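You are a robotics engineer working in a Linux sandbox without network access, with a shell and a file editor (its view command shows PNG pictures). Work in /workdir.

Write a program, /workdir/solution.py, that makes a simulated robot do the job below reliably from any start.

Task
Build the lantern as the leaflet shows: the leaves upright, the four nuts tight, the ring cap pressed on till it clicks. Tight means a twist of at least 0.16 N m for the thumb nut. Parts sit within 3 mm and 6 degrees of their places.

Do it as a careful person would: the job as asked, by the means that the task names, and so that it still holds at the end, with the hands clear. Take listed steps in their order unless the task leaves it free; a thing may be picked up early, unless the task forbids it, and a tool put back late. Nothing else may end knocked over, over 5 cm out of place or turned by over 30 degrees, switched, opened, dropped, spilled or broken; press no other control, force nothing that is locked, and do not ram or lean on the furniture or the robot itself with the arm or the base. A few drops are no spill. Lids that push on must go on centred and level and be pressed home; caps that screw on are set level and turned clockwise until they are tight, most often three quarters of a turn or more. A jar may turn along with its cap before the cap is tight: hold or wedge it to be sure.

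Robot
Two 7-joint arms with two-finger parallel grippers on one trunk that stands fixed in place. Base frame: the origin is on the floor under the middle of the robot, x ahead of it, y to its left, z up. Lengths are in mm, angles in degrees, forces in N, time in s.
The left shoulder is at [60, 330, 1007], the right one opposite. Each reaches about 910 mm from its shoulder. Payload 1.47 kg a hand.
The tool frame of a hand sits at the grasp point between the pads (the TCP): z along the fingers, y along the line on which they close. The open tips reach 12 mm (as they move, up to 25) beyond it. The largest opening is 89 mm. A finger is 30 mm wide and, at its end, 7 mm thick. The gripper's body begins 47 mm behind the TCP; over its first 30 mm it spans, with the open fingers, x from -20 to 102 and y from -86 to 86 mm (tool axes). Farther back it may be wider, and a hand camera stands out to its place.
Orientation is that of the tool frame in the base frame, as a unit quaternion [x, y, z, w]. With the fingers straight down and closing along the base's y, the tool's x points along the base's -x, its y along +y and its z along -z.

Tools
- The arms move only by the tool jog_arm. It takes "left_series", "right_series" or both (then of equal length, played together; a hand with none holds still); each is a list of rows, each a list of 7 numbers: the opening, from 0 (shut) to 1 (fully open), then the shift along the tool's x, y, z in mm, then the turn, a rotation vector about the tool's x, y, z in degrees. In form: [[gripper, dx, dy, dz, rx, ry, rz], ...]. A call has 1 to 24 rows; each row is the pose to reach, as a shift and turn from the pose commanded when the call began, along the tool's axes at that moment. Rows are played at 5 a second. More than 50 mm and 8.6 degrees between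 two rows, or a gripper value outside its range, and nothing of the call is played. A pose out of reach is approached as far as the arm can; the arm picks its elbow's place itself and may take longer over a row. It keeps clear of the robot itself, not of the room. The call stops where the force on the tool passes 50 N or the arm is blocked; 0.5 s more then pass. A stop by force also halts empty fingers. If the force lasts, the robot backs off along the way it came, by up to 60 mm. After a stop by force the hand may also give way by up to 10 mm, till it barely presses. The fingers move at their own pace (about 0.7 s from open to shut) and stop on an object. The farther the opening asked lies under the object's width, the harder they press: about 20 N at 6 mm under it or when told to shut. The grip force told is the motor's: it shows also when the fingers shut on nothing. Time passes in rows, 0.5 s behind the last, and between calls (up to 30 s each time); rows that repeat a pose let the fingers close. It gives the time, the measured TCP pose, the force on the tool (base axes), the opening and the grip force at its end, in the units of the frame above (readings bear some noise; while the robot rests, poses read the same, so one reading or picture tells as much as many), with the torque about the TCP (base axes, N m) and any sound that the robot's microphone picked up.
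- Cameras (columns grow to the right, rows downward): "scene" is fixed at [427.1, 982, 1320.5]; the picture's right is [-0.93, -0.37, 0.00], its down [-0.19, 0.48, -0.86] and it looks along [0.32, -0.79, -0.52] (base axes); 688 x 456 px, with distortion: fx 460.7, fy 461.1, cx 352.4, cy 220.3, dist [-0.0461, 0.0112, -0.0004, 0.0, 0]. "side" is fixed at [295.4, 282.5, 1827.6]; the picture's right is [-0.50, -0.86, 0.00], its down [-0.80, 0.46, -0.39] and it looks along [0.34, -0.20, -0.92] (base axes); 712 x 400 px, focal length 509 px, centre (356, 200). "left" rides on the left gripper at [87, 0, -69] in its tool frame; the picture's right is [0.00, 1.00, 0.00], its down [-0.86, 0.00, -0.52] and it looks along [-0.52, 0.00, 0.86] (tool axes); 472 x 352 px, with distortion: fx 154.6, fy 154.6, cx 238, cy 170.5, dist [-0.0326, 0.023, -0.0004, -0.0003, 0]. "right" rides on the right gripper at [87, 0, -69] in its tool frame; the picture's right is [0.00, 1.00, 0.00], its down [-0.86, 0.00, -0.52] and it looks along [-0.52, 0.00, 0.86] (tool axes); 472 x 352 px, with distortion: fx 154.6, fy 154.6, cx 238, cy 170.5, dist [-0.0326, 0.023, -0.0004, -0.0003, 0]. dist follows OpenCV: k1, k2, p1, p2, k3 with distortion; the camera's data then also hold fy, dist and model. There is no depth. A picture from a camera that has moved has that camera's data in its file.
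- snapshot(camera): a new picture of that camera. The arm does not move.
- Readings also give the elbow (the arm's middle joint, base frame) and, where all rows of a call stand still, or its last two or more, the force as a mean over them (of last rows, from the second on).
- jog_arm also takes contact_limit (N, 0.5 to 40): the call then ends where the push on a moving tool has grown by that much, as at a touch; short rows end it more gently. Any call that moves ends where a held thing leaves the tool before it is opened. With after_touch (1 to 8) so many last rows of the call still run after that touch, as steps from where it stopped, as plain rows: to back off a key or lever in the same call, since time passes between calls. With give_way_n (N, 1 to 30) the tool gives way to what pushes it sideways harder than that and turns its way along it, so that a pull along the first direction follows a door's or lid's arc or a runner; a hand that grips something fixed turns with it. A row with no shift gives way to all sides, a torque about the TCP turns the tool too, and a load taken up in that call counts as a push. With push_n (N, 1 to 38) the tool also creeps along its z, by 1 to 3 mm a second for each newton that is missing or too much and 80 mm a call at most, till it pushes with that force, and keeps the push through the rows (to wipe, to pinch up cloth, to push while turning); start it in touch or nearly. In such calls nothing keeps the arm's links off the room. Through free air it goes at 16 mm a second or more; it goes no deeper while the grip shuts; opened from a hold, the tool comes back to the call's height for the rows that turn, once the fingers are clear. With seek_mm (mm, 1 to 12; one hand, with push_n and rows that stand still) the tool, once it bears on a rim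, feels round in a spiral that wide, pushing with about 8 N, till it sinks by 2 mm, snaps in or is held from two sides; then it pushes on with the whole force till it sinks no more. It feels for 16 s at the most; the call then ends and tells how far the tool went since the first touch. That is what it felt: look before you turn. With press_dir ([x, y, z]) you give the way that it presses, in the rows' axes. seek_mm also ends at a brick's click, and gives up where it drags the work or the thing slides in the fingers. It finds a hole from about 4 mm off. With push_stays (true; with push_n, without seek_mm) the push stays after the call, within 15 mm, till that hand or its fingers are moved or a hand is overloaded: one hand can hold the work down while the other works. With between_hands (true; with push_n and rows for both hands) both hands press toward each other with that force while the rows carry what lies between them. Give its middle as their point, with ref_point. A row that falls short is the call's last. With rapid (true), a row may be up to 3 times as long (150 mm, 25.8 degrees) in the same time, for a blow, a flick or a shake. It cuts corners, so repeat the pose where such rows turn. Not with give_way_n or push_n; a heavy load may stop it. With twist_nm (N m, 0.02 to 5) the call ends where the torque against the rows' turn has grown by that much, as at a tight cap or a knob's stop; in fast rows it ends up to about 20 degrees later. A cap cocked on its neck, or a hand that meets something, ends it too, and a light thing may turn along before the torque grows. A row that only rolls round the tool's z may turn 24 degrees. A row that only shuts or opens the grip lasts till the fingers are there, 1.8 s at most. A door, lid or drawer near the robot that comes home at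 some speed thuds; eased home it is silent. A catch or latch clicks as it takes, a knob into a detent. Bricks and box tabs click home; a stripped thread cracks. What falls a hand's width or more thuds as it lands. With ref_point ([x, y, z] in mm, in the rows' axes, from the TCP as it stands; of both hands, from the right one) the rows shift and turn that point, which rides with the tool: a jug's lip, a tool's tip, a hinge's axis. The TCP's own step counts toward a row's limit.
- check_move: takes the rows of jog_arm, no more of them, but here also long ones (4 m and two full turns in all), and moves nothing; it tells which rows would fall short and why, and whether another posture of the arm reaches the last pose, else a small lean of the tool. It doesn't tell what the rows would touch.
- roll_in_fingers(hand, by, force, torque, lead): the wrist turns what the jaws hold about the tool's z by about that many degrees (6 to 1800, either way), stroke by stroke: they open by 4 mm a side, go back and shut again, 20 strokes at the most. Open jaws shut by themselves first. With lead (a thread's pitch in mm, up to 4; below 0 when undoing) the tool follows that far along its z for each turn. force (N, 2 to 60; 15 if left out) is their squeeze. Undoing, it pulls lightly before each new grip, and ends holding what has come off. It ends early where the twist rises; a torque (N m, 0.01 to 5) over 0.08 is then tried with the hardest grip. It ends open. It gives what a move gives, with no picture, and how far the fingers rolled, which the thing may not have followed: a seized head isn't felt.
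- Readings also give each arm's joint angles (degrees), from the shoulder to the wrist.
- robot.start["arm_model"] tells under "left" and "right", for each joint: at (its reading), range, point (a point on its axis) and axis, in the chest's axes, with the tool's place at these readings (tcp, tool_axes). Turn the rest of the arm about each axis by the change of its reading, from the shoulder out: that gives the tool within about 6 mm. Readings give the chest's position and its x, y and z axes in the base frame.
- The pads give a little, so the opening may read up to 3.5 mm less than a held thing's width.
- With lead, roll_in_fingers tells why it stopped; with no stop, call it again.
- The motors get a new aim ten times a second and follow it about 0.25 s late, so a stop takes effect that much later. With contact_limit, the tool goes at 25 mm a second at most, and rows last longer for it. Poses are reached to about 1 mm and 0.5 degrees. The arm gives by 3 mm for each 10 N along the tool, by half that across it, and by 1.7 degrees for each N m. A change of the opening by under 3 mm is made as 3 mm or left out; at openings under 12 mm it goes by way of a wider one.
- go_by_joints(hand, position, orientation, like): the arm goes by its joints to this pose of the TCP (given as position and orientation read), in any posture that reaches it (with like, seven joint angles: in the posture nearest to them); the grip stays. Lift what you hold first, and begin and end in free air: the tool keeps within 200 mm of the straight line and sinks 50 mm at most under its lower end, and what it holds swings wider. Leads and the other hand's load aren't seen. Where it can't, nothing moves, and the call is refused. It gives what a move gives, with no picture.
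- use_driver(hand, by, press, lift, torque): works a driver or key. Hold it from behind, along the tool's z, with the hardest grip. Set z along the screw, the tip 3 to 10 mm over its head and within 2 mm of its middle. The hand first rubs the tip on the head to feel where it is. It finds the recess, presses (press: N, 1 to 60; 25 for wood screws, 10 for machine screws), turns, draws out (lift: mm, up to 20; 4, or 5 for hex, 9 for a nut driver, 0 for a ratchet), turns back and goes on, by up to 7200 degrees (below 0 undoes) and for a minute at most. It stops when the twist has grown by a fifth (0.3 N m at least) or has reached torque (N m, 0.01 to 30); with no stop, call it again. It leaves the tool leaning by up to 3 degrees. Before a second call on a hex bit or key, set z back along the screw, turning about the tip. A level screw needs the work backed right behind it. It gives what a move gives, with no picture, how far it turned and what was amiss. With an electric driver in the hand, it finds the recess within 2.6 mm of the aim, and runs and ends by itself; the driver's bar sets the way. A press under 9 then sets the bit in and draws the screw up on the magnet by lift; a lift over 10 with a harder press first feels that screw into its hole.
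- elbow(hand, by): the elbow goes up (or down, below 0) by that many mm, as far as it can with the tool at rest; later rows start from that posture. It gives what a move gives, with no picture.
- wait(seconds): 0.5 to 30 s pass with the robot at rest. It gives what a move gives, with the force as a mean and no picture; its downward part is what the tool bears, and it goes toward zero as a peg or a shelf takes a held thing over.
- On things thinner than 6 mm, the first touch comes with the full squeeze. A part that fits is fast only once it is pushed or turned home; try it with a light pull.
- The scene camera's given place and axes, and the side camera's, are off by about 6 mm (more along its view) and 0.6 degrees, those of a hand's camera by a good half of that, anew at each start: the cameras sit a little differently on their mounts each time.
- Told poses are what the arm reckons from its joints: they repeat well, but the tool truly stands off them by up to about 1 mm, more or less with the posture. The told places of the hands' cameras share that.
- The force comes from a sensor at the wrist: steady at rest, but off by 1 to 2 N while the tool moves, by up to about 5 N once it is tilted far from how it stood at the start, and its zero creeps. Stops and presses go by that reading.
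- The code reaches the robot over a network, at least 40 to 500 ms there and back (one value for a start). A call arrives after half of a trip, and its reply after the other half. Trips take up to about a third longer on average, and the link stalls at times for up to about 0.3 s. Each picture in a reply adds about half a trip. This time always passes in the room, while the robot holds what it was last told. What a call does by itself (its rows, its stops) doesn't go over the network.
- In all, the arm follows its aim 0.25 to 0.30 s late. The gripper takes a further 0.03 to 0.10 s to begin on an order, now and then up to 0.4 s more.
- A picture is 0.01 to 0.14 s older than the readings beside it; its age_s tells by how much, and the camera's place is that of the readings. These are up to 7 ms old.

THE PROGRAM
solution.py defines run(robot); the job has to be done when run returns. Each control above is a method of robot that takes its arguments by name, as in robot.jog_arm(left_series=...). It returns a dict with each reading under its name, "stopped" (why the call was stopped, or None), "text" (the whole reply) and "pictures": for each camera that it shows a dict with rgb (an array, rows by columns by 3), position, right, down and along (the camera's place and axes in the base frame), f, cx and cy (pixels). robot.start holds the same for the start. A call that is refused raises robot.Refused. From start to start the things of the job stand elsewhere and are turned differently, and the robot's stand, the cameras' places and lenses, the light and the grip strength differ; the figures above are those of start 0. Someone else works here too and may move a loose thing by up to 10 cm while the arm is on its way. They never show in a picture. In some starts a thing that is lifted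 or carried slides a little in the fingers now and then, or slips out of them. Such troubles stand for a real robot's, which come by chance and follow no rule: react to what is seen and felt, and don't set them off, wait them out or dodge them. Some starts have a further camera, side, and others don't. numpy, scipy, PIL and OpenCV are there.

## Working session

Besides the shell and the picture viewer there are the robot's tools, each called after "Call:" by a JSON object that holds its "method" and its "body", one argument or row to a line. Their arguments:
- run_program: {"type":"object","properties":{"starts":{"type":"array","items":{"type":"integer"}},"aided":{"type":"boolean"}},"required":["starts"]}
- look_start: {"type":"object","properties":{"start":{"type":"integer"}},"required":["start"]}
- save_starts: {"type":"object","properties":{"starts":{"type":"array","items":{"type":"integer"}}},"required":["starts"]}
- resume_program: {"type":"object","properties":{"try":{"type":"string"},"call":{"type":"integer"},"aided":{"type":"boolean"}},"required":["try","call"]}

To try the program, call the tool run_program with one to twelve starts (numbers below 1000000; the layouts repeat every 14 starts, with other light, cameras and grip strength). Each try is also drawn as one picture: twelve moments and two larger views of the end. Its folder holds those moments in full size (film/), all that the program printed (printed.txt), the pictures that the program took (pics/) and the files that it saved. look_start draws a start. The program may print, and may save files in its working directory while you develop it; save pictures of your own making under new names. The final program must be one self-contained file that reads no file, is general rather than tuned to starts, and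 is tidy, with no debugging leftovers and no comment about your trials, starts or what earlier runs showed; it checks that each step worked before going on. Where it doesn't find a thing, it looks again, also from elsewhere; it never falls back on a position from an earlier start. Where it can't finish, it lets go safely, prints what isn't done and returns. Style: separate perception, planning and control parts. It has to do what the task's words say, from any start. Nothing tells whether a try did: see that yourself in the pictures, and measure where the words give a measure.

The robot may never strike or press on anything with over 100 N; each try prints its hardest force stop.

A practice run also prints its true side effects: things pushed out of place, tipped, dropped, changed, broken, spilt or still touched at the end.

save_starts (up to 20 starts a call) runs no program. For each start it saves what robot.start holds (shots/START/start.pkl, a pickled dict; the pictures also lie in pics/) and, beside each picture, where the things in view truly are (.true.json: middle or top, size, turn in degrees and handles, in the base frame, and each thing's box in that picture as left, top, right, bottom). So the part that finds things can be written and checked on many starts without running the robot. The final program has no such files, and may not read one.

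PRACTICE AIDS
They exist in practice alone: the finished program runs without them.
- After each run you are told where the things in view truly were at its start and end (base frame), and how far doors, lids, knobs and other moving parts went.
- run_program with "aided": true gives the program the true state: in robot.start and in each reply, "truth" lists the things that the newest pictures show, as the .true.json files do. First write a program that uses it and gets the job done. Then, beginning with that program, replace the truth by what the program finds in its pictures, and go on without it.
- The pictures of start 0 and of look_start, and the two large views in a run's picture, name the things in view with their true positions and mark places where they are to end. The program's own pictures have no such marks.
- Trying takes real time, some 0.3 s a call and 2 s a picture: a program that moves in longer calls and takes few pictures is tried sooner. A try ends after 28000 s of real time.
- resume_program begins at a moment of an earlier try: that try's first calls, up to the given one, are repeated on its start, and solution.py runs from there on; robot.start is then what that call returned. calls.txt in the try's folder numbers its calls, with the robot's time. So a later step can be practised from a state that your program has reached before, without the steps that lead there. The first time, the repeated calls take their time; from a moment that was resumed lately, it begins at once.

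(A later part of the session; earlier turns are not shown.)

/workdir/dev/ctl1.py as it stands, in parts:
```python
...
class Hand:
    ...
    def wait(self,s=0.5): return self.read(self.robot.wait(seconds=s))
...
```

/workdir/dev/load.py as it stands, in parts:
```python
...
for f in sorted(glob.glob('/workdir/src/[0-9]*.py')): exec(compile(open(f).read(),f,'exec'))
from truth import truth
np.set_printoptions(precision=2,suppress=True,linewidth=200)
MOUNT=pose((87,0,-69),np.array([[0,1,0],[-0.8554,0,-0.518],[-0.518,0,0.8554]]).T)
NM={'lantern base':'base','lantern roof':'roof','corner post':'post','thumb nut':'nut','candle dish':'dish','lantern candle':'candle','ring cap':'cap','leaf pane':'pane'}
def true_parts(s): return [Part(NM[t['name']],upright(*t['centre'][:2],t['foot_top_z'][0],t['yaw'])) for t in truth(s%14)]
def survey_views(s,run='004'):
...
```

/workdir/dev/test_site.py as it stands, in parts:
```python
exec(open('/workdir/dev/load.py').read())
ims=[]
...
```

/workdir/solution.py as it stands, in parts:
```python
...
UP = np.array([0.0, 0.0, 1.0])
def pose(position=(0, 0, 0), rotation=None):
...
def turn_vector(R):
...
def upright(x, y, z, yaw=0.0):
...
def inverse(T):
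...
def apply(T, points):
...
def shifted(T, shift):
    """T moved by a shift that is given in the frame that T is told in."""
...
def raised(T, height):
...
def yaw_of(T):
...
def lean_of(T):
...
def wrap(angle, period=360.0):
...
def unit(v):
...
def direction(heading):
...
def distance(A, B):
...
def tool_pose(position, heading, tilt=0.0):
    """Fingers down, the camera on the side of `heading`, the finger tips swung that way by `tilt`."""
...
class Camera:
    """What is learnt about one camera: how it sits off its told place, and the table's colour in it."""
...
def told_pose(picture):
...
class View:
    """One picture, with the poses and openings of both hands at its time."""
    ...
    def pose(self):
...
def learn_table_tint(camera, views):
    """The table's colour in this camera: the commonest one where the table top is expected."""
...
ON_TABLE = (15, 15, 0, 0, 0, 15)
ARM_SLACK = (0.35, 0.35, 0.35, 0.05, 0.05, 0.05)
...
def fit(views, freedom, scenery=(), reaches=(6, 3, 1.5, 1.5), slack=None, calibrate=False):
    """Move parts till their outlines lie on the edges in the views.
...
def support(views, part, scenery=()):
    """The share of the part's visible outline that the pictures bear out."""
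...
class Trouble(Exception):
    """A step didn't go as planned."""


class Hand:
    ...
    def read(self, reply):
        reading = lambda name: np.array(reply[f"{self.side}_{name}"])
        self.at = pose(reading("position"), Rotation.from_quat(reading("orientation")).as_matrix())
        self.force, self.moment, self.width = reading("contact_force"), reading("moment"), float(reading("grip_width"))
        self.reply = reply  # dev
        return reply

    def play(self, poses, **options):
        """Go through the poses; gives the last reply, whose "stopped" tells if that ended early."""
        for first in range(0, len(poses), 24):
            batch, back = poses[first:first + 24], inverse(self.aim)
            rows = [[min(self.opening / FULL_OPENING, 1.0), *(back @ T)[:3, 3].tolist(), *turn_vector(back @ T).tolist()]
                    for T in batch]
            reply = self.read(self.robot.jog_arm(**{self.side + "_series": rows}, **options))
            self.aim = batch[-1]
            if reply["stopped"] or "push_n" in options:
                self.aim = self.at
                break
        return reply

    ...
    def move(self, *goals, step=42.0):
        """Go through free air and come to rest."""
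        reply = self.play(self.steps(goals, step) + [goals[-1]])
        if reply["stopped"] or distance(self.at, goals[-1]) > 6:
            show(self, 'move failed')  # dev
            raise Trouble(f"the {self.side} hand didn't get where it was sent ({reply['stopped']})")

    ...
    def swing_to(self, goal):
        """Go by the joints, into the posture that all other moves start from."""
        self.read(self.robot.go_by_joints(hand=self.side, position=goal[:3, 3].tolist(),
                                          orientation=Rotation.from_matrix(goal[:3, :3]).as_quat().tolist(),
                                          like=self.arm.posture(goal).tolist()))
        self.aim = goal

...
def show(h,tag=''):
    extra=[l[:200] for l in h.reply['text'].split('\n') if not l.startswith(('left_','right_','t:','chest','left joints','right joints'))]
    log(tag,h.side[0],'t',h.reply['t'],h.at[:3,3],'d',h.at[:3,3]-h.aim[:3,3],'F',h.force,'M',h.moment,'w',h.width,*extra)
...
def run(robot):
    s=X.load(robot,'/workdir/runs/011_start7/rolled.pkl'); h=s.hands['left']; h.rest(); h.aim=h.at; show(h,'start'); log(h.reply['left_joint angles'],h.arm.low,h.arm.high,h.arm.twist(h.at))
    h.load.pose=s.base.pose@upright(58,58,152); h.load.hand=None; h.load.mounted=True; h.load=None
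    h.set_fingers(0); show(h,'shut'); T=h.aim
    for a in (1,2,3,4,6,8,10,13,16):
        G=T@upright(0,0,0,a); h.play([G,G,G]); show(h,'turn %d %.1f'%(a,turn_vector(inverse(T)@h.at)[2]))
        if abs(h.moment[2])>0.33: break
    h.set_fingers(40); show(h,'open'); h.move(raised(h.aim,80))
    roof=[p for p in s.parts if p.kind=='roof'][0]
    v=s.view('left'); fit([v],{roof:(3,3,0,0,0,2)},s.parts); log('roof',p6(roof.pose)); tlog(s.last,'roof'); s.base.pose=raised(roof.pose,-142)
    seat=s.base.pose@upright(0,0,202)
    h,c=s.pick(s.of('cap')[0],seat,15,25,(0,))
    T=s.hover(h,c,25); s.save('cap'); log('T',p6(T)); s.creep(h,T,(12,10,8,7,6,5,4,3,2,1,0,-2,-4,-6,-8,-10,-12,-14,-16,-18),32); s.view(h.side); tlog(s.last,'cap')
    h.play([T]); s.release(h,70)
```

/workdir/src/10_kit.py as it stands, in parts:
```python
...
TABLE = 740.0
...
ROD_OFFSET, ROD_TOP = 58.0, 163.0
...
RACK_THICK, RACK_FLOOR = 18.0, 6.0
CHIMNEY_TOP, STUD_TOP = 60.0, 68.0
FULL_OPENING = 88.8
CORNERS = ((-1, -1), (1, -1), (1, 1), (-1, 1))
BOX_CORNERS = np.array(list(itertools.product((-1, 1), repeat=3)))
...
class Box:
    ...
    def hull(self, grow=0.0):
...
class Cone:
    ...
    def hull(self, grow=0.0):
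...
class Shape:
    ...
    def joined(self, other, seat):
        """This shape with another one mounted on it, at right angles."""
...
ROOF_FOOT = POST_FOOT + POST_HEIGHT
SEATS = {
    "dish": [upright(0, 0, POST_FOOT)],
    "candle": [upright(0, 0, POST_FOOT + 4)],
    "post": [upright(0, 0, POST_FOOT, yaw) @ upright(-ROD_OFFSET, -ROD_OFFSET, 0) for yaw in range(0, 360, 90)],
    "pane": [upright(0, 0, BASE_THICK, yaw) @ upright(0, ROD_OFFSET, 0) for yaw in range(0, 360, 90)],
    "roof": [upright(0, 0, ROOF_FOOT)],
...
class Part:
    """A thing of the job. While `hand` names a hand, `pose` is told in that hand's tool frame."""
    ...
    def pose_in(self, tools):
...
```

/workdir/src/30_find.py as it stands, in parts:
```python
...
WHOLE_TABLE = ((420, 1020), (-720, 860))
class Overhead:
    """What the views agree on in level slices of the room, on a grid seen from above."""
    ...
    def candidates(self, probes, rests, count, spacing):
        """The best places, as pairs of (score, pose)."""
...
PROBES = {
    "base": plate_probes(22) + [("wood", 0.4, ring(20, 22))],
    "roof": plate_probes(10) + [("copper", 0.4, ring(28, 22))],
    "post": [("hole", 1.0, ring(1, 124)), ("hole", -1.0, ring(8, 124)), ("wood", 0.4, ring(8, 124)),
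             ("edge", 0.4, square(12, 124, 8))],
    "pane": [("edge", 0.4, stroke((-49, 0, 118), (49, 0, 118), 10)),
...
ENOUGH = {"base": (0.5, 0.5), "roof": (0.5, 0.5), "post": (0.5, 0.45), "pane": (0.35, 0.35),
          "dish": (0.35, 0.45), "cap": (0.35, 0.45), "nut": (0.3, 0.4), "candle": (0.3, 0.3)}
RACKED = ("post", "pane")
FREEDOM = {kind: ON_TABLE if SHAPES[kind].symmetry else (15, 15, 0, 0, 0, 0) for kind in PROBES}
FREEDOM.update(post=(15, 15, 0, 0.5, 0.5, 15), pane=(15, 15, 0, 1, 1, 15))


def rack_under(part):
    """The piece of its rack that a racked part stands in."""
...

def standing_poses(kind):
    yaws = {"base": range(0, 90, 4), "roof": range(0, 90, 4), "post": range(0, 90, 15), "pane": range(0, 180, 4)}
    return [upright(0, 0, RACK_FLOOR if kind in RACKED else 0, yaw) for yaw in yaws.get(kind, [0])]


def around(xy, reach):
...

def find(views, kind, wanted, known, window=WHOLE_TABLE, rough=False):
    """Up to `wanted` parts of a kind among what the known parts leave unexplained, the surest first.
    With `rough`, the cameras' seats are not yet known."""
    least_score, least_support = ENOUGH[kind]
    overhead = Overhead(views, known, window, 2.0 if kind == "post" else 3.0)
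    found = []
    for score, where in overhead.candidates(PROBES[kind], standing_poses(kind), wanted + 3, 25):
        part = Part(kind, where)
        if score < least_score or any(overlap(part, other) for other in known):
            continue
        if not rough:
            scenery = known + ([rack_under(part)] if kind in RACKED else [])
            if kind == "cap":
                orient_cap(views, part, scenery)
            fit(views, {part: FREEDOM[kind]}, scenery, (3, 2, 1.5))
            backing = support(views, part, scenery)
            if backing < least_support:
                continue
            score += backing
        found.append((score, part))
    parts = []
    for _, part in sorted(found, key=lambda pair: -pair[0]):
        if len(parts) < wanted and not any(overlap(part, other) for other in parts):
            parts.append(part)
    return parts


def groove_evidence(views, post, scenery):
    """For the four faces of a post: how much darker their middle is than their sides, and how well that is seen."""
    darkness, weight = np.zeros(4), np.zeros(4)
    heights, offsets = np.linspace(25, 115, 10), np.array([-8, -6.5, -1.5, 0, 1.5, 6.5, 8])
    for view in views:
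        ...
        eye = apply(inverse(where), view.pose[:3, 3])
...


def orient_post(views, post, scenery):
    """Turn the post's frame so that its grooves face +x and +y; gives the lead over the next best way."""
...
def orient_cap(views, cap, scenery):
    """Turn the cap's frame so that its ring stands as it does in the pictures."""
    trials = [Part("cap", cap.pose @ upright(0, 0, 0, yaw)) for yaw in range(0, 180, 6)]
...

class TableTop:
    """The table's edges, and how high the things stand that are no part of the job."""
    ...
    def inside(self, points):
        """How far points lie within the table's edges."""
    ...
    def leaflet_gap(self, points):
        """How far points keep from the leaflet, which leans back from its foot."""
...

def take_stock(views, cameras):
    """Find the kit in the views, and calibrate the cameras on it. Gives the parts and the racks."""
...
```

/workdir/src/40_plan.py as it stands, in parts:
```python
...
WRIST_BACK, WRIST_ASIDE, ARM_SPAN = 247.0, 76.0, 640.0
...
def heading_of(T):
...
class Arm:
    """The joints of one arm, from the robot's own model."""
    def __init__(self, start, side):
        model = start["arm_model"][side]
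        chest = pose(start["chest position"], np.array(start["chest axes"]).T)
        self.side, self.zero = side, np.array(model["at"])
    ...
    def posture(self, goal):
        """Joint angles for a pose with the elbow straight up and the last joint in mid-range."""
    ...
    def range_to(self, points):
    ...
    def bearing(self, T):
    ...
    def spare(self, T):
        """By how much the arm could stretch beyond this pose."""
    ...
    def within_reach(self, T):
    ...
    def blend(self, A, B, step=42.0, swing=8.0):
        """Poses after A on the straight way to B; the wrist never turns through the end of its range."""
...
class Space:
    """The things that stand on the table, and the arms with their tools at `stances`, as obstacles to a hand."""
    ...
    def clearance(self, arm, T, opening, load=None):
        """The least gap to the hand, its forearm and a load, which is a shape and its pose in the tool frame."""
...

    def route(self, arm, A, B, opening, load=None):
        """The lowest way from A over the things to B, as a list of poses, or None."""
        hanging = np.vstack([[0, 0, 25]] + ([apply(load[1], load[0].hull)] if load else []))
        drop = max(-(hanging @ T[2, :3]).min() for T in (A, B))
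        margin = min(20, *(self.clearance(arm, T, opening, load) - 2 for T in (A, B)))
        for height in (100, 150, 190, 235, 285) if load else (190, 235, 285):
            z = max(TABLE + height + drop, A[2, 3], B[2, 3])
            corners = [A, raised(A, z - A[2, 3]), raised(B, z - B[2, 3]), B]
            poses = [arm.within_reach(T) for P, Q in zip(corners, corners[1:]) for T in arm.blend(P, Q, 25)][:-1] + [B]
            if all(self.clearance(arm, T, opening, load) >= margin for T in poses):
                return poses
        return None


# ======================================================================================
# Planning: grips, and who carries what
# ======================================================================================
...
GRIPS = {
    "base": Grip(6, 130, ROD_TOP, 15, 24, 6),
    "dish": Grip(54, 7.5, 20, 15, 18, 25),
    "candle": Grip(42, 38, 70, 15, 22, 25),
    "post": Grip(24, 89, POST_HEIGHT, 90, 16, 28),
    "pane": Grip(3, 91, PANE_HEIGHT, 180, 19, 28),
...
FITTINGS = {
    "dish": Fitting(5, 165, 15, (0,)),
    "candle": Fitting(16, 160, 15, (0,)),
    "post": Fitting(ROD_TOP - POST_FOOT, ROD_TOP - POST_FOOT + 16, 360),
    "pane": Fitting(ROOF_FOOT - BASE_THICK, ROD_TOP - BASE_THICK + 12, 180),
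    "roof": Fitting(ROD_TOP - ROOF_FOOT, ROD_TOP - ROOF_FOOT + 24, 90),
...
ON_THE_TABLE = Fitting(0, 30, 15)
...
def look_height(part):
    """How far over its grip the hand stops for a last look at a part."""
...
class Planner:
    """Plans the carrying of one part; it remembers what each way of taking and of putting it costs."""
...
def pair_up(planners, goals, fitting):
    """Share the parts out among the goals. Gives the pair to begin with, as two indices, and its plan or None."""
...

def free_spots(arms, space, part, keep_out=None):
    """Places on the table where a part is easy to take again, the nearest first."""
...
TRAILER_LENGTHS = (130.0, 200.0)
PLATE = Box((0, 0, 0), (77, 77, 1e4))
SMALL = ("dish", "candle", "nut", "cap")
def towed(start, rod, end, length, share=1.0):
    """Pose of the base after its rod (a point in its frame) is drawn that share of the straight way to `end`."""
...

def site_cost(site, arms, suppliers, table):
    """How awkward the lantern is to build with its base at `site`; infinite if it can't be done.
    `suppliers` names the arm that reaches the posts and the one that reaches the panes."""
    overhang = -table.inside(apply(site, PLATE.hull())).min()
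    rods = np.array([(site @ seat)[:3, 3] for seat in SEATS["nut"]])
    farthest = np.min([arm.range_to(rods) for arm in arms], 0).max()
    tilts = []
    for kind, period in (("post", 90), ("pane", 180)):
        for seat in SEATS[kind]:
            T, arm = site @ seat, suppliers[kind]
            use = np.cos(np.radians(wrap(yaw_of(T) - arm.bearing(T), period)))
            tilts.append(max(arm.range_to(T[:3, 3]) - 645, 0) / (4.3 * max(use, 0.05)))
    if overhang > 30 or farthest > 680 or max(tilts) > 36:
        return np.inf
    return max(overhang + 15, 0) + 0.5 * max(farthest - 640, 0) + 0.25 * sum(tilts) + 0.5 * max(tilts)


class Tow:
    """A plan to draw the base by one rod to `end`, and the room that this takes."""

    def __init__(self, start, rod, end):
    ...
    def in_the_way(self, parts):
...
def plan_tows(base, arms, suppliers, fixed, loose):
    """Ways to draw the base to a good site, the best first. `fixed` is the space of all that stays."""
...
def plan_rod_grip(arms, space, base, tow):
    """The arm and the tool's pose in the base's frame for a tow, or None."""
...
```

```bash
cd /workdir && mkdir -p dev/old && cp -r src dev/old/src_v1 && python3 - <<'E'
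import re
p='src/30_find.py'; s=open(p).read()
s=s[:s.index('def take_stock')].rstrip()+'\n'
s=s.replace('''def standing_poses(kind):
    yaws = {"base": range(0, 90, 4), "roof": range(0, 90, 4), "post": range(0, 90, 15), "pane": range(0, 180, 4)}
    return [upright(0, 0, RACK_FLOOR if kind in RACKED else 0, yaw) for yaw in yaws.get(kind, [0])]
''','''def standing_poses(kind, height):
    yaws = {"base": range(0, 90, 4), "roof": range(0, 90, 4), "post": range(0, 90, 15), "pane": range(0, 180, 4)}
    return [upright(0, 0, height, yaw) for yaw in yaws.get(kind, [0])]
''')
s=s.replace('''def find(views, kind, wanted, known, window=WHOLE_TABLE, rough=False):
    """Up to `wanted` parts of a kind among what the known parts leave unexplained, the surest first.
    With `rough`, the cameras' seats are not yet known."""''','''def find(views, kind, wanted, known, window=WHOLE_TABLE, height=0.0, rough=False):
    """Up to `wanted` parts of a kind that stand at `height` among what the known parts leave unexplained,
    the surest first. With `rough`, the cameras' seats are not yet known."""''')
s=s.replace("standing_poses(kind), wanted + 3, 25)","standing_poses(kind, height), wanted + 3, 25)")
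s=s.replace("scenery = known + ([rack_under(part)] if kind in RACKED else [])","scenery = known + ([rack_under(part)] if height else [])")
s=s.replace('''def groove_evidence(''','''def confirm(views, part, scenery, freedom=None, reaches=(3, 2, 1.5)):
    """Fit a part where it is expected. It keeps its old pose if the pictures don't bear the new one out."""
    expected = part.pose
    fit(views, {part: freedom or FREEDOM[part.kind]}, scenery, reaches)
    backing = support(views, part, scenery)
    log('  confirm', part.kind, p6(part.pose), 'moved', part.pose[:3, 3] - expected[:3, 3], 'sup %.2f' % backing)  # dev
    if backing < ENOUGH[part.kind][1]:
        part.pose = expected
    return backing >= ENOUGH[part.kind][1]


def groove_evidence(''')
open(p,'w').write(s)
E
cat > src/35_scene.py <<'E'


# ======================================================================================
# Perception: the state of the job
# ======================================================================================

SEARCH_ORDER = ("roof", "post", "pane", "dish", "cap", "nut", "candle")
IN_THE_FINGERS = {kind: (5, 0.4, 5, 0.4, 4, 0.4) for kind in SEATS}
IN_THE_FINGERS.update(roof=(5, 0.6, 5, 2, 4, 3), cap=(5, 0.4, 5, 0.4, 3, 4), nut=(3, 0.3, 3, 0.3, 2, 0.3))
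NEARLY_STILL = (2, 2, 0, 0, 0, 1)
OTHER_ARM = (0.8, 0.8, 0.8, 0.15, 0.15, 0.15)


class Scene:
    """What is known to stand on the table: the lantern as far as it is built, the loose parts and the racks."""

    def __init__(self):
        self.lantern, self.table, self.loose, self.racks = None, None, [], []
        self.open_seats = {kind: list(seats) for kind, seats in SEATS.items()}
        self.calibrated = False

    def things(self):
        return [thing for thing in (self.lantern, *self.loose, *self.racks) if thing]

    def supply(self, kind):
        return [part for part in self.loose if part.kind == kind]

    def lacking(self, kind):
        return len(self.open_seats[kind]) - len(self.supply(kind))

    def top(self):
        """The height of the highest thing that may stand on the table."""
        return TABLE + (self.lantern.shape.height if self.lantern else ROD_TOP)

    def add_to_lantern(self, part, seat):
        self.loose.remove(part)
        self.open_seats[part.kind] = [other for other in self.open_seats[part.kind] if distance(other, seat) > 1]
        self.lantern.shape = self.lantern.shape.joined(part.shape, seat)

    def update(self, views):
        """Bring all of this up to date with views of the whole table."""
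        if not self.calibrated:
            self.calibrate(views)
        scenery = self.things()
        self.loose = [part for part in self.loose if confirm(views, part, scenery)]
        self.find_lantern(views)
        for kind in SEARCH_ORDER:
            self.search(views, kind)
        parts = [thing for thing in self.things() if thing not in self.racks]
        if parts:
            fit(views, {part: FREEDOM[part.kind] for part in parts}, self.racks, (2, 1.5),
                {view: ARM_SLACK for view in views}, calibrate=not self.calibrated)
        if self.lantern and not self.calibrated:
            self.table, self.calibrated = TableTop(views, self.things()), True

    def calibrate(self, views):
        """A first fit of the cameras' seats, on the two big plates."""
        for camera in {view.camera for view in views}:
            camera.offset = np.eye(4)
            learn_table_tint(camera, [view for view in views if view.camera is camera])
        plates = []
        for kind in ("roof", "base"):
            plates += find(views, kind, 1, plates, rough=True)
        if plates:
            fit(views, {part: ON_TABLE for part in plates}, (), (8, 5, 3, 2), calibrate=True)
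        self.lantern = next((part for part in plates if part.kind == "base"), None)
        self.loose, self.racks = [part for part in plates if part.kind == "roof"], []

    def find_lantern(self, views):
        """Tells whether the views show the lantern, where it was or elsewhere."""
        others = self.loose + self.racks
        if self.lantern and confirm(views, self.lantern, others):
            return True
        plate, height = ("base", 0) if self.open_seats["roof"] else ("roof", ROOF_FOOT)
        trials = []
        for _, where in Overhead(views, others).candidates(PROBES[plate], standing_poses(plate, height), 2, 25):
            for yaw in range(0, 360, 90):
                trial = Part("base", raised(where, -height) @ upright(0, 0, 0, yaw))
                trial.shape = (self.lantern or trial).shape
                if confirm(views, trial, others):
                    turned = abs(wrap(yaw_of(trial.pose) - yaw_of((self.lantern or trial).pose)))
                    trials.append((support(views, trial, others) - turned / 3000, trial))
        if trials:
            found = max(trials, key=lambda pair: pair[0])[1]
            self.lantern = self.lantern or found
            self.lantern.pose = found.pose
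        return bool(trials)

    def search(self, views, kind):
        """Look for the lacking parts of a kind; posts and panes first in their rack."""
        if kind in RACKED and self.lacking(kind):
            surest = find(views, kind, 1, self.things(), height=RACK_FLOOR)
            if surest:
                found = find(views, kind, self.lacking(kind), self.things(), around(surest[0].xy, 190), RACK_FLOOR)
                self.loose += found
                self.racks += [rack_under(part) for part in found]
        if kind != "pane" and self.lacking(kind):
            self.loose += find(views, kind, self.lacking(kind), self.things())

    def gauge(self, own, watching, load):
        """Fit a held part and the lantern together, in the view from the holding hand and in those from
        the other one. The part may have slid down in the fingers. Gives the support of both."""
        views, start, trials = [own] + watching, (load.pose, self.lantern.pose), []
        down = -own.tools[load.hand][2, :3]
        for slide in (0, 7, 14):
            load.pose, self.lantern.pose = shifted(start[0], slide * down), start[1]
            for view in watching:
                view.nudge = np.eye(4)
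            fit(views, {load: IN_THE_FINGERS[load.kind], self.lantern: NEARLY_STILL}, self.things(), (6, 4, 2, 1.5, 1.5),
                {view: OTHER_ARM for view in watching})
            backing = [support(views, part, self.things()) for part in (load, self.lantern)]
            log('  gauge', slide, 'part', p6(load.pose @ inverse(start[0])), 'base', p6(inverse(start[1]) @ self.lantern.pose), 'sup', np.array(backing), [p6(v.nudge) for v in watching])  # dev
            trials.append((backing, load.pose, self.lantern.pose))
            if backing[0] > 0.6:
                break
        backing, load.pose, self.lantern.pose = max(trials, key=lambda trial: trial[0][0])
        return backing

    def off_seat(self, views, part, seat):
        """How far over its seat a part stands that was just let go; None if it isn't to be seen there."""
        part.pose = self.lantern.pose @ seat
        scenery = self.things()
        fit(views, {self.lantern: NEARLY_STILL}, scenery, (2, 1.5), {view: OTHER_ARM for view in views[1:]})
        trials = []
        for height in (0, 5):
            part.pose = raised(self.lantern.pose @ seat, height)
            fit(views, {part: (0.4, 0.4, 4, 0.5, 0.5, 1)}, scenery, (3, 2, 1.5))
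            trials.append((support(views, part, scenery), part.pose))
            log('  off_seat', height, p6(inverse(self.lantern.pose @ seat) @ part.pose), 'sup %.2f' % trials[-1][0])  # dev
        backing, part.pose = max(trials, key=lambda trial: trial[0])
        return part.pose[2, 3] - (self.lantern.pose @ seat)[2, 3] if backing > 0.25 else None
E
python3 - <<'E'
p='/workdir/src/40_plan.py'; s=open(p).read()
a=s.index('    def route(self'); b=s.index('# =====',a)
s=s[:a]+'''    def route(self, arm, A, B, opening, load=None):
        """A way from A over the things to B, as two lists of poses: till over B, and down to it. Or None."""
        hanging = np.vstack([[0, 0, 25]] + ([apply(load[1], load[0].hull)] if load else []))
        drop = max(-(hanging @ T[2, :3]).min() for T in (A, B))
        ends = [(T[:2, 3], self.clearance(arm, T, opening, load) - 2) for T in (A, B)]
        margin = lambda T: min(20, *(gap + 0.2 * np.linalg.norm(T[:2, 3] - xy) for xy, gap in ends))
        for height in (190, 240, 290, 150, 100) if load else (190, 240, 290):
            z = max(TABLE + height + drop, A[2, 3], B[2, 3])
            corners = [A, raised(A, z - A[2, 3]), raised(B, z - B[2, 3]), B]
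            up, across, down = ([arm.within_reach(T) for T in arm.blend(P, Q, 25)] for P, Q in zip(corners, corners[1:]))
            if all(self.clearance(arm, T, opening, load) >= margin(T) for T in up + across + down):
                return up + across, down[:-1] + [B]
        return None


'''+s[b:]
a=s.index('def free_spots'); b=s.index('# =====',a)
s=s[:a]+'''def free_spots(arms, space, part, near, keep_out=None):
    """Places on the table where a part is easy to take again, those close to `near` first."""
    spots = np.array([(x, y, TABLE) for x in range(480, 800, 15) for y in range(-660, 760, 15)], float)
    radius, ranges = part.shape.radius, np.min([arm.range_to(spots) for arm in arms], 0)
    good = (space.table.inside(spots) > radius + 20) & (space.table.leaflet_gap(spots) > radius + 50) & (ranges < 685)
    if keep_out:
        good &= keep_out(spots) > radius + 8
    room = np.full(len(spots), 100.0)
    for above, margin in ((0, 18), (45, 40)):
        points = space.points[space.points[:, 2] >= TABLE + above, :2]
        if len(points):
            room = np.minimum(room, KDTree(points).query(spots[:, :2])[0] - radius - margin)
    cost = np.linalg.norm(spots[:, :2] - near, axis=1) + 8 * np.maximum(30 - room, 0)
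    chosen = []
    for spot in spots[good & (room > 0)][cost[good & (room > 0)].argsort()]:
        if all(np.linalg.norm(spot - other) > 40 for other in chosen):
            chosen.append(spot)
    return [pose(spot) for spot in chosen]


def plan_relay(planner, goal, fitting):
    """A plan to set a part down where it can be taken anew and brought to `goal`, or None."""
    options, kind = [], planner.part.kind
    for spot in free_spots(planner.arms, planner.space, planner.part, goal[:2, 3]) if kind != "pane" else ():
        first = planner.carry(spot, ON_THE_TABLE)
        second = first and Planner(planner.arms, planner.space, Part(kind, first.goal)).carry(goal, fitting)
        if second:
            options.append((first.cost + second.cost, first))
        if len(options) == 4:
            break
    return min(options, key=lambda option: option[0])[1] if options else None


def plan_aside(planner, keep_out):
    """A plan to set a part down nearby, where `keep_out` leaves room, or None."""
    spots = free_spots(planner.arms, planner.space, planner.part, planner.part.xy, keep_out)
    plans = itertools.islice(filter(None, (planner.carry(spot, ON_THE_TABLE) for spot in spots)), 3)
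    return min(plans, key=lambda plan: plan.cost, default=None)


# ======================================================================================
# Planning: where to look from
# ======================================================================================

# Position, heading and tilt of the tool for the views of the whole table.
SURVEY = {
    "right": [(540, -400, 970, -25, 25), (640, -330, 960, 45, 10), (720, -180, 970, 10, 30),
              (600, -130, 960, -50, 10), (540, -20, 970, 30, 25)],
    "left": [(540, 590, 970, 25, 25), (640, 450, 960, -45, 10), (700, 300, 970, -10, 25),
             (600, 220, 960, 50, 10), (680, 80, 970, -25, 30)],
}


def survey_poses(arm, top, variant):
    """Views of the table from over the height `top`; each variant takes them from somewhat elsewhere."""
    dx, dy, swing = ((0, 0, 0), (-40, -70, 20), (-20, 70, -20))[variant % 3]
    return [arm.within_reach(tool_pose((x + dx, y + dy, max(z, top + 60)), heading + swing, tilt))
            for x, y, z, heading, tilt in SURVEY[arm.side]]


def lookout(mount, target, azimuth, aside, above):
    """The tool's pose for a look at `target` from that side, with the target well clear of the fingers."""
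    T = tool_pose((0, 0, 0), azimuth + 180, np.degrees(np.arctan2(aside, above)))
    return shifted(T, target + aside * direction(azimuth) + above * UP - (T @ mount)[:3, 3])


def lookouts(arm, mount, space, target, asides):
    """Triples of (azimuth, distance aside, tool pose) for the looks at `target` that an arm can take."""
    for azimuth, aside in itertools.product(range(0, 360, 15), asides):
        T = lookout(mount, target, azimuth, aside, max(0.7 * aside, TABLE + 310 - target[2]))
        wrist = T[:3, 3] - WRIST_BACK * T[:3, 2]
        if (arm.spare(T) > 15 and abs(arm.twist(T)) < 80 and wrist[0] > 230 and arm.range_to(wrist) > 280
                and space.clearance(arm, T, FULL_OPENING) > 15):
            yield azimuth, aside, T


'''+s[b:]
a=s.index('def site_cost'); b=s.index('class Tow')
s=s[:a]+'''def site_cost(site, arms, suppliers, table):
    """How awkward the lantern is to build with its base at `site`; infinite if it can't be done.
    `suppliers` names the arm that reaches the posts and the one that reaches the panes."""
    def tilt(arm, seat, period):
        T = site @ seat
        use = np.cos(np.radians(wrap(yaw_of(T) - arm.bearing(T), period)))
        return max(arm.range_to(T[:3, 3]) - 645, 0) / (4.3 * max(use, 0.05))

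    overhang = -table.inside(apply(site, PLATE.hull())).min()
    rods = np.array([(site @ seat)[:3, 3] for seat in SEATS["nut"]])
    farthest = np.min([arm.range_to(rods) for arm in arms], 0).max()
    tilts = [min(tilt(arm, seat, 90) + 30 * (arm is not suppliers["post"]) for arm in arms) for seat in SEATS["post"]]
    pane_tilts = [tilt(suppliers["pane"], seat, 180) for seat in SEATS["pane"]]
    if overhang > 35 or farthest > 688 or max(pane_tilts) > 36:
        return np.inf
    tilts += pane_tilts
    return max(overhang + 15, 0) + 0.5 * max(farthest - 640, 0) + 0.25 * sum(tilts) + 0.5 * max(tilts)


'''+s[b:]
open(p,'w').write(s)
E
cat > src/50_control.py <<'E'


# ======================================================================================
# Control: one hand
# ======================================================================================

class Trouble(Exception):
    """A step didn't go as planned."""


class Hand:
    """Moves one arm, and keeps its last readings, the pose that it was last told and what it holds."""

    def __init__(self, robot, side):
        self.robot, self.side, self.arm, self.camera = robot, side, Arm(robot.start, side), Camera(side)
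        self.read(robot.start)
        self.aim, self.opening, self.load, self.taken_from = self.at, FULL_OPENING, None, None
        self.mount = inverse(self.at) @ told_pose(robot.start["pictures"][side])

    def read(self, reply):
        reading = lambda name: np.array(reply[f"{self.side}_{name}"])
        self.at = pose(reading("position"), Rotation.from_quat(reading("orientation")).as_matrix())
        self.force, self.moment, self.width = reading("contact_force"), reading("moment"), float(reading("grip_width"))
        self.joints = reading("joint angles")
        self.reply = reply  # dev
        return reply

    def holds(self, width):
        return max(width - 4.5, width / 2) < self.width < width + 3.5

    def play(self, poses, **options):
        """Go through the poses; gives the last reply, whose "stopped" tells if that ended early."""
        for first in range(0, len(poses), 24):
            batch, back = poses[first:first + 24], inverse(self.aim)
            rows = [[min(self.opening / FULL_OPENING, 1.0), *(back @ T)[:3, 3].tolist(), *turn_vector(back @ T).tolist()]
                    for T in batch]
            reply = self.read(self.robot.jog_arm(**{self.side + "_series": rows}, **options))
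            self.aim = self.at if reply["stopped"] else batch[-1]
            if self.load and self.width < GRIPS[self.load.kind].width / 2:
                show(self, 'LOST')  # dev
                raise Trouble(f"the {self.load.kind} has left the fingers")
            if reply["stopped"]:
                show(self, '  stopped')  # dev
                break
        return reply

    def steps(self, goals, step):
        poses = [self.aim]
        for goal in goals:
            poses += self.arm.blend(poses[-1], goal, step)
        return poses[1:]

    def move(self, *goals, step=42.0):
        """Go through free air and come to rest."""
        reply = self.play(self.steps(goals, step) + [goals[-1]])
        if reply["stopped"] or distance(self.at, goals[-1]) > 6:
            show(self, 'move failed')  # dev
            raise Trouble(f"the {self.side} hand didn't get where it was sent ({reply['stopped']})")

    def ease(self, *goals):
        """Go slowly through what should be free air, and back off from a touch."""
        start = self.aim
        if self.play(self.steps(goals, 5.0) + [goals[-1]], contact_limit=5.0)["stopped"]:
            self.move(start, step=15)
            raise Trouble(f"the {self.side} hand met something on its way")

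    def press(self, goal):
        """Aim at a pose close by, and rest there till the force reads steady."""
        return self.play(self.steps([goal], 2.0) + [goal, goal])

    def set_fingers(self, opening):
        self.opening = opening
        self.play([self.aim])

    def rest(self):
        self.read(self.robot.wait(seconds=0.5))

    def swing_to(self, goal):
        """Go by the joints, into the posture that all other moves start from."""
        self.read(self.robot.go_by_joints(hand=self.side, position=goal[:3, 3].tolist(),
                                          orientation=Rotation.from_matrix(goal[:3, :3]).as_quat().tolist(),
                                          like=self.arm.posture(goal).tolist()))
        self.aim = goal

    def roll(self, angle, torque):
        """Screw on what the fingers are round; tells how far it went and whether the torque was reached."""
        reply = self.read(self.robot.roll_in_fingers(hand=self.side, by=angle, force=15, torque=torque, lead=THREAD_PITCH))
        self.aim, self.opening = self.at, self.width
        show(self, '  roll')  # dev
        return reply["fingers rolled"], "torque asked" in (reply["stopped"] or "")

    def unwind(self):
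        """Bring the last joint back to mid-range, the way round that it came."""
        twist = -self.arm.axes[0][2] * self.joints[6]
        count = int(abs(twist) / 20) + 1
        self.play([self.aim @ upright(0, 0, 0, twist * k / count) for k in range(1, count + 1)])


# ======================================================================================
# Control: both hands in the scene
# ======================================================================================

class Rig:
    """Takes the hands to places among the things, and takes pictures from there."""

    def __init__(self, robot, scene):
        self.robot, self.scene, self.surveys = robot, scene, 0
        self.hands = [Hand(robot, side) for side in ("right", "left")]
        self.arms = [hand.arm for hand in self.hands]

    def other(self, hand):
        return self.hands[1 - self.hands.index(hand)]

    def space(self, *without):
        things = [thing for thing in self.scene.things() if not thing.hand and thing not in without]
        return Space(things, self.scene.table, {hand.arm: hand.aim for hand in self.hands})

    def planning_space(self, *without):
        """The space as it is for a hand that works while the other is parked."""
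        things = [thing for thing in self.scene.things() if thing not in without]
        return Space(things, self.scene.table, {arm: arm.park for arm in self.arms})

    def route(self, hand, goal):
        load = hand.load and (hand.load.shape, hand.load.pose)
        return self.space().route(hand.arm, hand.aim, goal, hand.width if load else hand.opening, load)

    def travel(self, hand, goal):
        route = self.route(hand, goal)
        if not route:
            raise Trouble(f"there is no free way for the {hand.side} hand")
        hand.move(*route[0])
        if distance(hand.aim, goal) > 1:
            hand.ease(*route[1])

    def park(self, hand):
        if distance(hand.aim, hand.arm.park) > 1:
            self.travel(hand, hand.arm.park)
            if not hand.load and np.abs(hand.joints - hand.arm.posture(hand.arm.park)).max() > 35:
                log('  posture', hand.joints)  # dev
                hand.swing_to(hand.arm.park)

    def go_alone(self, hand, goal):
        self.park(self.other(hand))
        self.travel(hand, goal)

    def look(self, hand):
        reply = self.robot.snapshot(camera=hand.side)
        picture = reply["pictures"][hand.side]
        tools = {each.side: each.at for each in self.hands}
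        tools[hand.side] = told_pose(picture) @ inverse(hand.mount)
        view = View(hand.camera, picture, tools, {each.side: each.width for each in self.hands})
        view.reply = reply  # dev
        return view

    def survey(self):
        """Views of the whole table, from both hands; they start and end parked."""
        views = []
        for hand in self.hands:
            hand.opening = FULL_OPENING
            for T in survey_poses(hand.arm, self.scene.top(), self.surveys):
                hand.move(T)
                views.append(self.look(hand))
            hand.move(hand.arm.park)
        self.surveys += 1
        return views

    def look_round(self, target, count, hands, asides=(130, 190, 260)):
        """Views of a place from sides that lie as far apart as these hands can get."""
        views, azimuths = [], []
        space = self.space() if len(hands) == 1 else self.planning_space()
        options = [(hand, *option) for hand in hands for option in lookouts(hand.arm, hand.mount, space, target, asides)]
        while options and len(views) < count:
            spread = lambda azimuth: min([abs(wrap(azimuth - used)) for used in azimuths] or [abs(wrap(azimuth - 180))])
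            hand, azimuth, _, T = options.pop(np.argmax([min(spread(option[1]), 110) - 0.3 * option[2] for option in options]))
            if len(hands) > 1:
                self.park(self.other(hand))
            if self.route(hand, T):
                self.travel(hand, T)
                views.append(self.look(hand))
                azimuths.append(azimuth)
        return views

    def post_watcher(self, holder, target):
        """Bring the other hand to where it sees the holder's load from the side. Gives it, or None."""
        watcher, facing = self.other(holder), heading_of(holder.aim)
        merit = lambda azimuth, aside, _: min(abs(np.sin(np.radians(azimuth - facing))), 0.9) - aside / 300
        options = lookouts(watcher.arm, watcher.mount, self.space(), target, (200, 240, 280, 330))
        for azimuth, aside, T in sorted(options, key=lambda option: -merit(*option))[:6]:
            if self.route(watcher, T):
                log('  watcher', azimuth, aside, 'facing %.0f' % facing)  # dev
                self.travel(watcher, T)
                return watcher
        log('  NO WATCHER')  # dev
        return None
E
cat > src/60_skills.py <<'E'


# ======================================================================================
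# Control: taking, setting down and fitting parts
# ======================================================================================

SEATED = 2.5
NUT_STARTS_AT, NUT_TORQUE = 5.5, 0.25
CAP_STARTS_AT, CAP_FORCE = 7.0, 17.0


def search_pattern(pitch=1.3):
    """Shifts round a point, the nearest first."""
    rings = ((1, range(0, 360, 60)), (np.sqrt(3), range(30, 360, 60)), (2.3, range(0, 360, 60)))
    return [radius * pitch * direction(heading) for radius, headings in rings for heading in headings]


def sink(hand, goal, entry):
    """Go straight down to a little below `goal`, slowly where a touch is likely. Tells whether there was one."""
    heights = [hand.aim[2, 3] - goal[2, 3]]
    while heights[-1] > -7:
        slow = heights[-1] < 9 or -3 < heights[-1] - entry < 8
        heights.append(heights[-1] - (1.2 if slow else 5.0))
    return bool(hand.play([raised(goal, height) for height in heights], contact_limit=3.0)["stopped"])


def lower(hand, goal, entry, probes):
    """Bring the load down till it sits with the tool at `goal`. Where it is held up, it follows the slant
    that it bears on, or else tries up to `probes` places round about. Tells whether it sits."""
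    hand.press(raised(goal, hand.aim[2, 3] - goal[2, 3]))
    free, pattern, offset, followed = hand.force, search_pattern()[:probes], np.zeros(3), 0
    while sink(hand, shifted(goal, offset), entry):
        hand.press(raised(shifted(goal, offset), hand.at[2, 3] - goal[2, 3] - 2.0))
        height, push = hand.at[2, 3] - goal[2, 3], hand.force - free
        sideways = push * (1, 1, 0)
        log('  lower h %.1f' % height, 'push', push, 'offset', offset)  # dev
        if np.linalg.norm(sideways) > 0.45 * max(push[2], 0) + 0.6 and followed < (3 if height < SEATED else 10):
            offset, followed = offset + 0.5 * unit(sideways), followed + 1
        elif push[2] < 1.5 and followed < 10:
            followed += 1
            continue
        elif height < SEATED:
            return True
        elif pattern:
            offset = pattern.pop(0)
        else:
            return False
        hand.move(raised(hand.aim, 5), raised(shifted(goal, offset), height + 3), step=3)
    raise Trouble(f"the {hand.load.kind} met nothing where it should sit")


class Handling:
    """What the hands do with the parts."""

    def __init__(self, rig):
        self.rig, self.scene = rig, rig.scene

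    def grasp(self, arm, part, hold):
        """Look at a part once more from close by, and shut the fingers on it. Gives the hand."""
        hand, grip = self.rig.hands[self.rig.arms.index(arm)], GRIPS[part.kind]
        hand.opening = grip.opening
        self.rig.go_alone(hand, raised(part.pose @ hold, look_height(part)))
        view = self.rig.look(hand)
        keep(self, 'pre_' + part.kind, [view], part)  # dev
        if not confirm([view], part, self.scene.things(), SEEN_FROM_THE_GRIP[part.kind], (6, 3, 1.5, 1.5)):
            raise Trouble(f"the {part.kind} isn't where it was")
        goal = part.pose @ hold
        hand.ease(raised(goal, hand.aim[2, 3] - goal[2, 3]), goal)
        hand.set_fingers(0)
        show(hand, '  shut')  # dev
        if not hand.holds(grip.width):
            self.let_go(hand, grip, look_height(part))
            raise Trouble(f"the fingers missed the {part.kind}")
        return hand

    def pick(self, plan):
        part = plan.part
        log('PICK', part.kind, part.xy, plan.arm.side, 'cost %.0f' % plan.cost, 'head %.0f -> %.0f' % (heading_of(part.pose @ plan.hold), heading_of(plan.goal @ plan.hold)), 'tilt %.0f' % (180 - lean_of(plan.hold)), 'to', plan.goal[:3, 3])  # dev
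        hand = self.grasp(plan.arm, part, plan.hold)
        hand.load, hand.taken_from, part.pose, part.hand = part, part.pose, inverse(plan.hold), hand.side
        hand.move(raised(hand.aim, GRIPS[part.kind].lift), step=8)
        return hand

    def let_go(self, hand, grip, rise):
        """Open the fingers and go straight up."""
        if hand.load:
            hand.load.pose, hand.load.hand, hand.load = hand.at @ hand.load.pose, None, None
        hand.play([hand.at])
        hand.set_fingers(grip.opening)
        hand.move(hand.arm.within_reach(raised(hand.aim, rise)), step=20)

    def set_down(self, hand, where):
        """Stand the load on the table, or in its rack, at the pose `where`."""
        part, goal = hand.load, where @ inverse(hand.load.pose)
        self.rig.go_alone(hand, raised(goal, ON_THE_TABLE.rise))
        if where[2, 3] > TABLE + 1:
            lower(hand, goal, RACK_THICK - RACK_FLOOR, 18)
        else:
            sink(hand, goal, 0)
        show(hand, '  set down %.1f' % (hand.at[2, 3] - goal[2, 3]))  # dev
        self.let_go(hand, GRIPS[part.kind], look_height(part))
        part.pose = pose((*part.xy, where[2, 3]), where[:3, :3])

    def carry(self, plan):
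        self.set_down(self.pick(plan), plan.goal)

    def tow(self, arm, hold, tow):
        """Lift the base a little by one rod and draw it along the table."""
        base, grip = self.scene.lantern, GRIPS["base"]
        log('TOW', p6(base.pose), 'to', [p6(T) for T in tow.sites], arm.side, 'tilt %.0f' % (180 - lean_of(hold)))  # dev
        hand = self.grasp(arm, base, hold)
        start, way = hand.aim, (tow.end - apply(base.pose, tow.rod)) * (1, 1, 0)
        hand.move(raised(start, grip.lift), step=2)
        show(hand, '  lifted')  # dev
        try:
            hand.move(raised(shifted(start, way), grip.lift), step=8)
            show(hand, '  towed')  # dev
        finally:
            base.pose = towed(base.pose, tow.rod, apply(hand.at @ inverse(hold), tow.rod), np.mean(TRAILER_LENGTHS))
            hand.play(hand.steps([raised(hand.aim, start[2, 3] - hand.aim[2, 3])], 2))
            self.let_go(hand, grip, 70)

    def tool_at(self, load, seat):
        """The tool's pose with its load on a seat of the lantern. A nut is screwed on with the tool upright."""
        T = self.scene.lantern.pose @ seat @ inverse(load.pose)
        if load.kind == "nut":
            T = tool_pose((0, 0, 0), heading_of(T))
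            T = shifted(T, (self.scene.lantern.pose @ seat)[:3, 3] - apply(T, load.pose[:3, 3]))
        return T

    def line_up(self, hand, watcher, seat, height):
        """Bring the load exactly over its seat, by what both hands see of it and of the lantern."""
        load = hand.load
        for _ in range(3):
            before = raised(self.tool_at(load, seat), height)
            hand.ease(before)
            own, watching = self.rig.look(hand), [self.rig.look(watcher)] if watcher else []
            keep(self, 'gauge_' + load.kind, [own] + watching, load)  # dev
            load_backing, lantern_backing = self.scene.gauge(own, watching, load)
            if load_backing < 0.25:
                raise Trouble(f"the {load.kind} doesn't sit in the fingers as it should")
            if lantern_backing < 0.4 and watcher:
                raise Trouble("the lantern isn't where it was")
            after = raised(self.tool_at(load, seat), height)
            if distance(before, after) < 3 and np.linalg.norm(turn_vector(inverse(before) @ after)) < 2.5:
                break
        hand.ease(after)

    def mount(self, hand, seat):
        """Fit the load on a seat of the lantern, and see that it stays there."""
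        part, fitting = hand.load, FITTINGS[hand.load.kind]
        first_touch = {"nut": NUT_STARTS_AT, "cap": CAP_STARTS_AT}.get(part.kind, 0)
        self.rig.go_alone(hand, raised(self.tool_at(part, seat), fitting.rise))
        watcher = self.rig.post_watcher(hand, raised(self.scene.lantern.pose @ seat, fitting.entry)[:3, 3])
        for probes in (6, 18):
            self.line_up(hand, watcher, seat, fitting.rise)
            if fitting.rise > fitting.entry + 40:
                self.line_up(hand, watcher, seat, fitting.entry + 15)
            goal = self.tool_at(part, seat)
            if lower(hand, raised(goal, first_touch), fitting.entry - first_touch, probes):
                break
            hand.move(raised(goal, fitting.rise), step=8)
        else:
            raise Trouble(f"the {part.kind} doesn't go into its place")
        if part.kind == "nut":
            self.rig.park(self.rig.other(hand))
            self.tighten(hand, goal)
            watcher = None
        elif part.kind == "cap":
            self.click_on(hand, goal)
        self.let_go(hand, GRIPS[part.kind], look_height(part))
        if part.kind == "nut":
            hand.unwind()
        views = [self.rig.look(each) for each in (hand, watcher) if each]
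        keep(self, 'done_' + part.kind, views, part, seat)  # dev
        height = self.scene.off_seat(views, part, seat)
        log('MOUNTED', part.kind, height, 't', hand.reply['t'])  # dev
        self.scene.add_to_lantern(part, seat)
        hand.move(hand.arm.within_reach(raised(hand.aim, max(fitting.rise - look_height(part), 0))))

    def tighten(self, hand, goal):
        nut, turned, tight = hand.load, 0, False
        nut.pose, nut.hand, hand.load = hand.at @ nut.pose, None, None
        while not tight and turned < 3600:
            angle, tight = hand.roll(1200, NUT_TORQUE)
            turned += max(angle, 360)
        log('  tight', tight, turned, 'h %.1f' % (hand.at[2, 3] - goal[2, 3]))  # dev

    def click_on(self, hand, goal):
        """Press the cap down till it snaps on."""
        while hand.force[2] < CAP_FORCE and hand.aim[2, 3] > goal[2, 3] - 20:
            reply = hand.press(raised(hand.aim, -2))
            show(hand, '  press %.1f' % (hand.at[2, 3] - goal[2, 3]))  # dev
            if "heard" in reply["text"] and hand.at[2, 3] < goal[2, 3] + SEATED:
                return
        raise Trouble("the cap doesn't click on")
E
cat > src/70_job.py <<'E'


# ======================================================================================
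# The job
# ======================================================================================

ATTEMPTS = 4
WORTH_A_TOW = 20.0


class Job:
    """The leaflet's steps, each tried anew after a fresh look if it fails."""

    def __init__(self, robot):
        self.robot, self.scene = robot, Scene()
        self.rig = Rig(robot, self.scene)
        self.handling = Handling(self.rig)

    def build(self):
        for hand in self.rig.hands:
            hand.swing_to(hand.arm.park)
        self.take_stock()
        self.persist(self.bring_base_in)
        for kind in SEATS:
            while self.scene.open_seats[kind]:
                self.persist(self.fit_one, kind)
        for hand in self.rig.hands:
            self.rig.park(hand)

    def persist(self, step, *arguments):
        for attempts_left in reversed(range(ATTEMPTS)):
            try:
                checkpoint(self, step.__name__, arguments)  # dev
                return step(*arguments)
            except (Trouble, self.robot.Refused) as trouble:
                log('TROUBLE', repr(trouble))  # dev
                if not attempts_left:
                    raise
                self.clear_hands()
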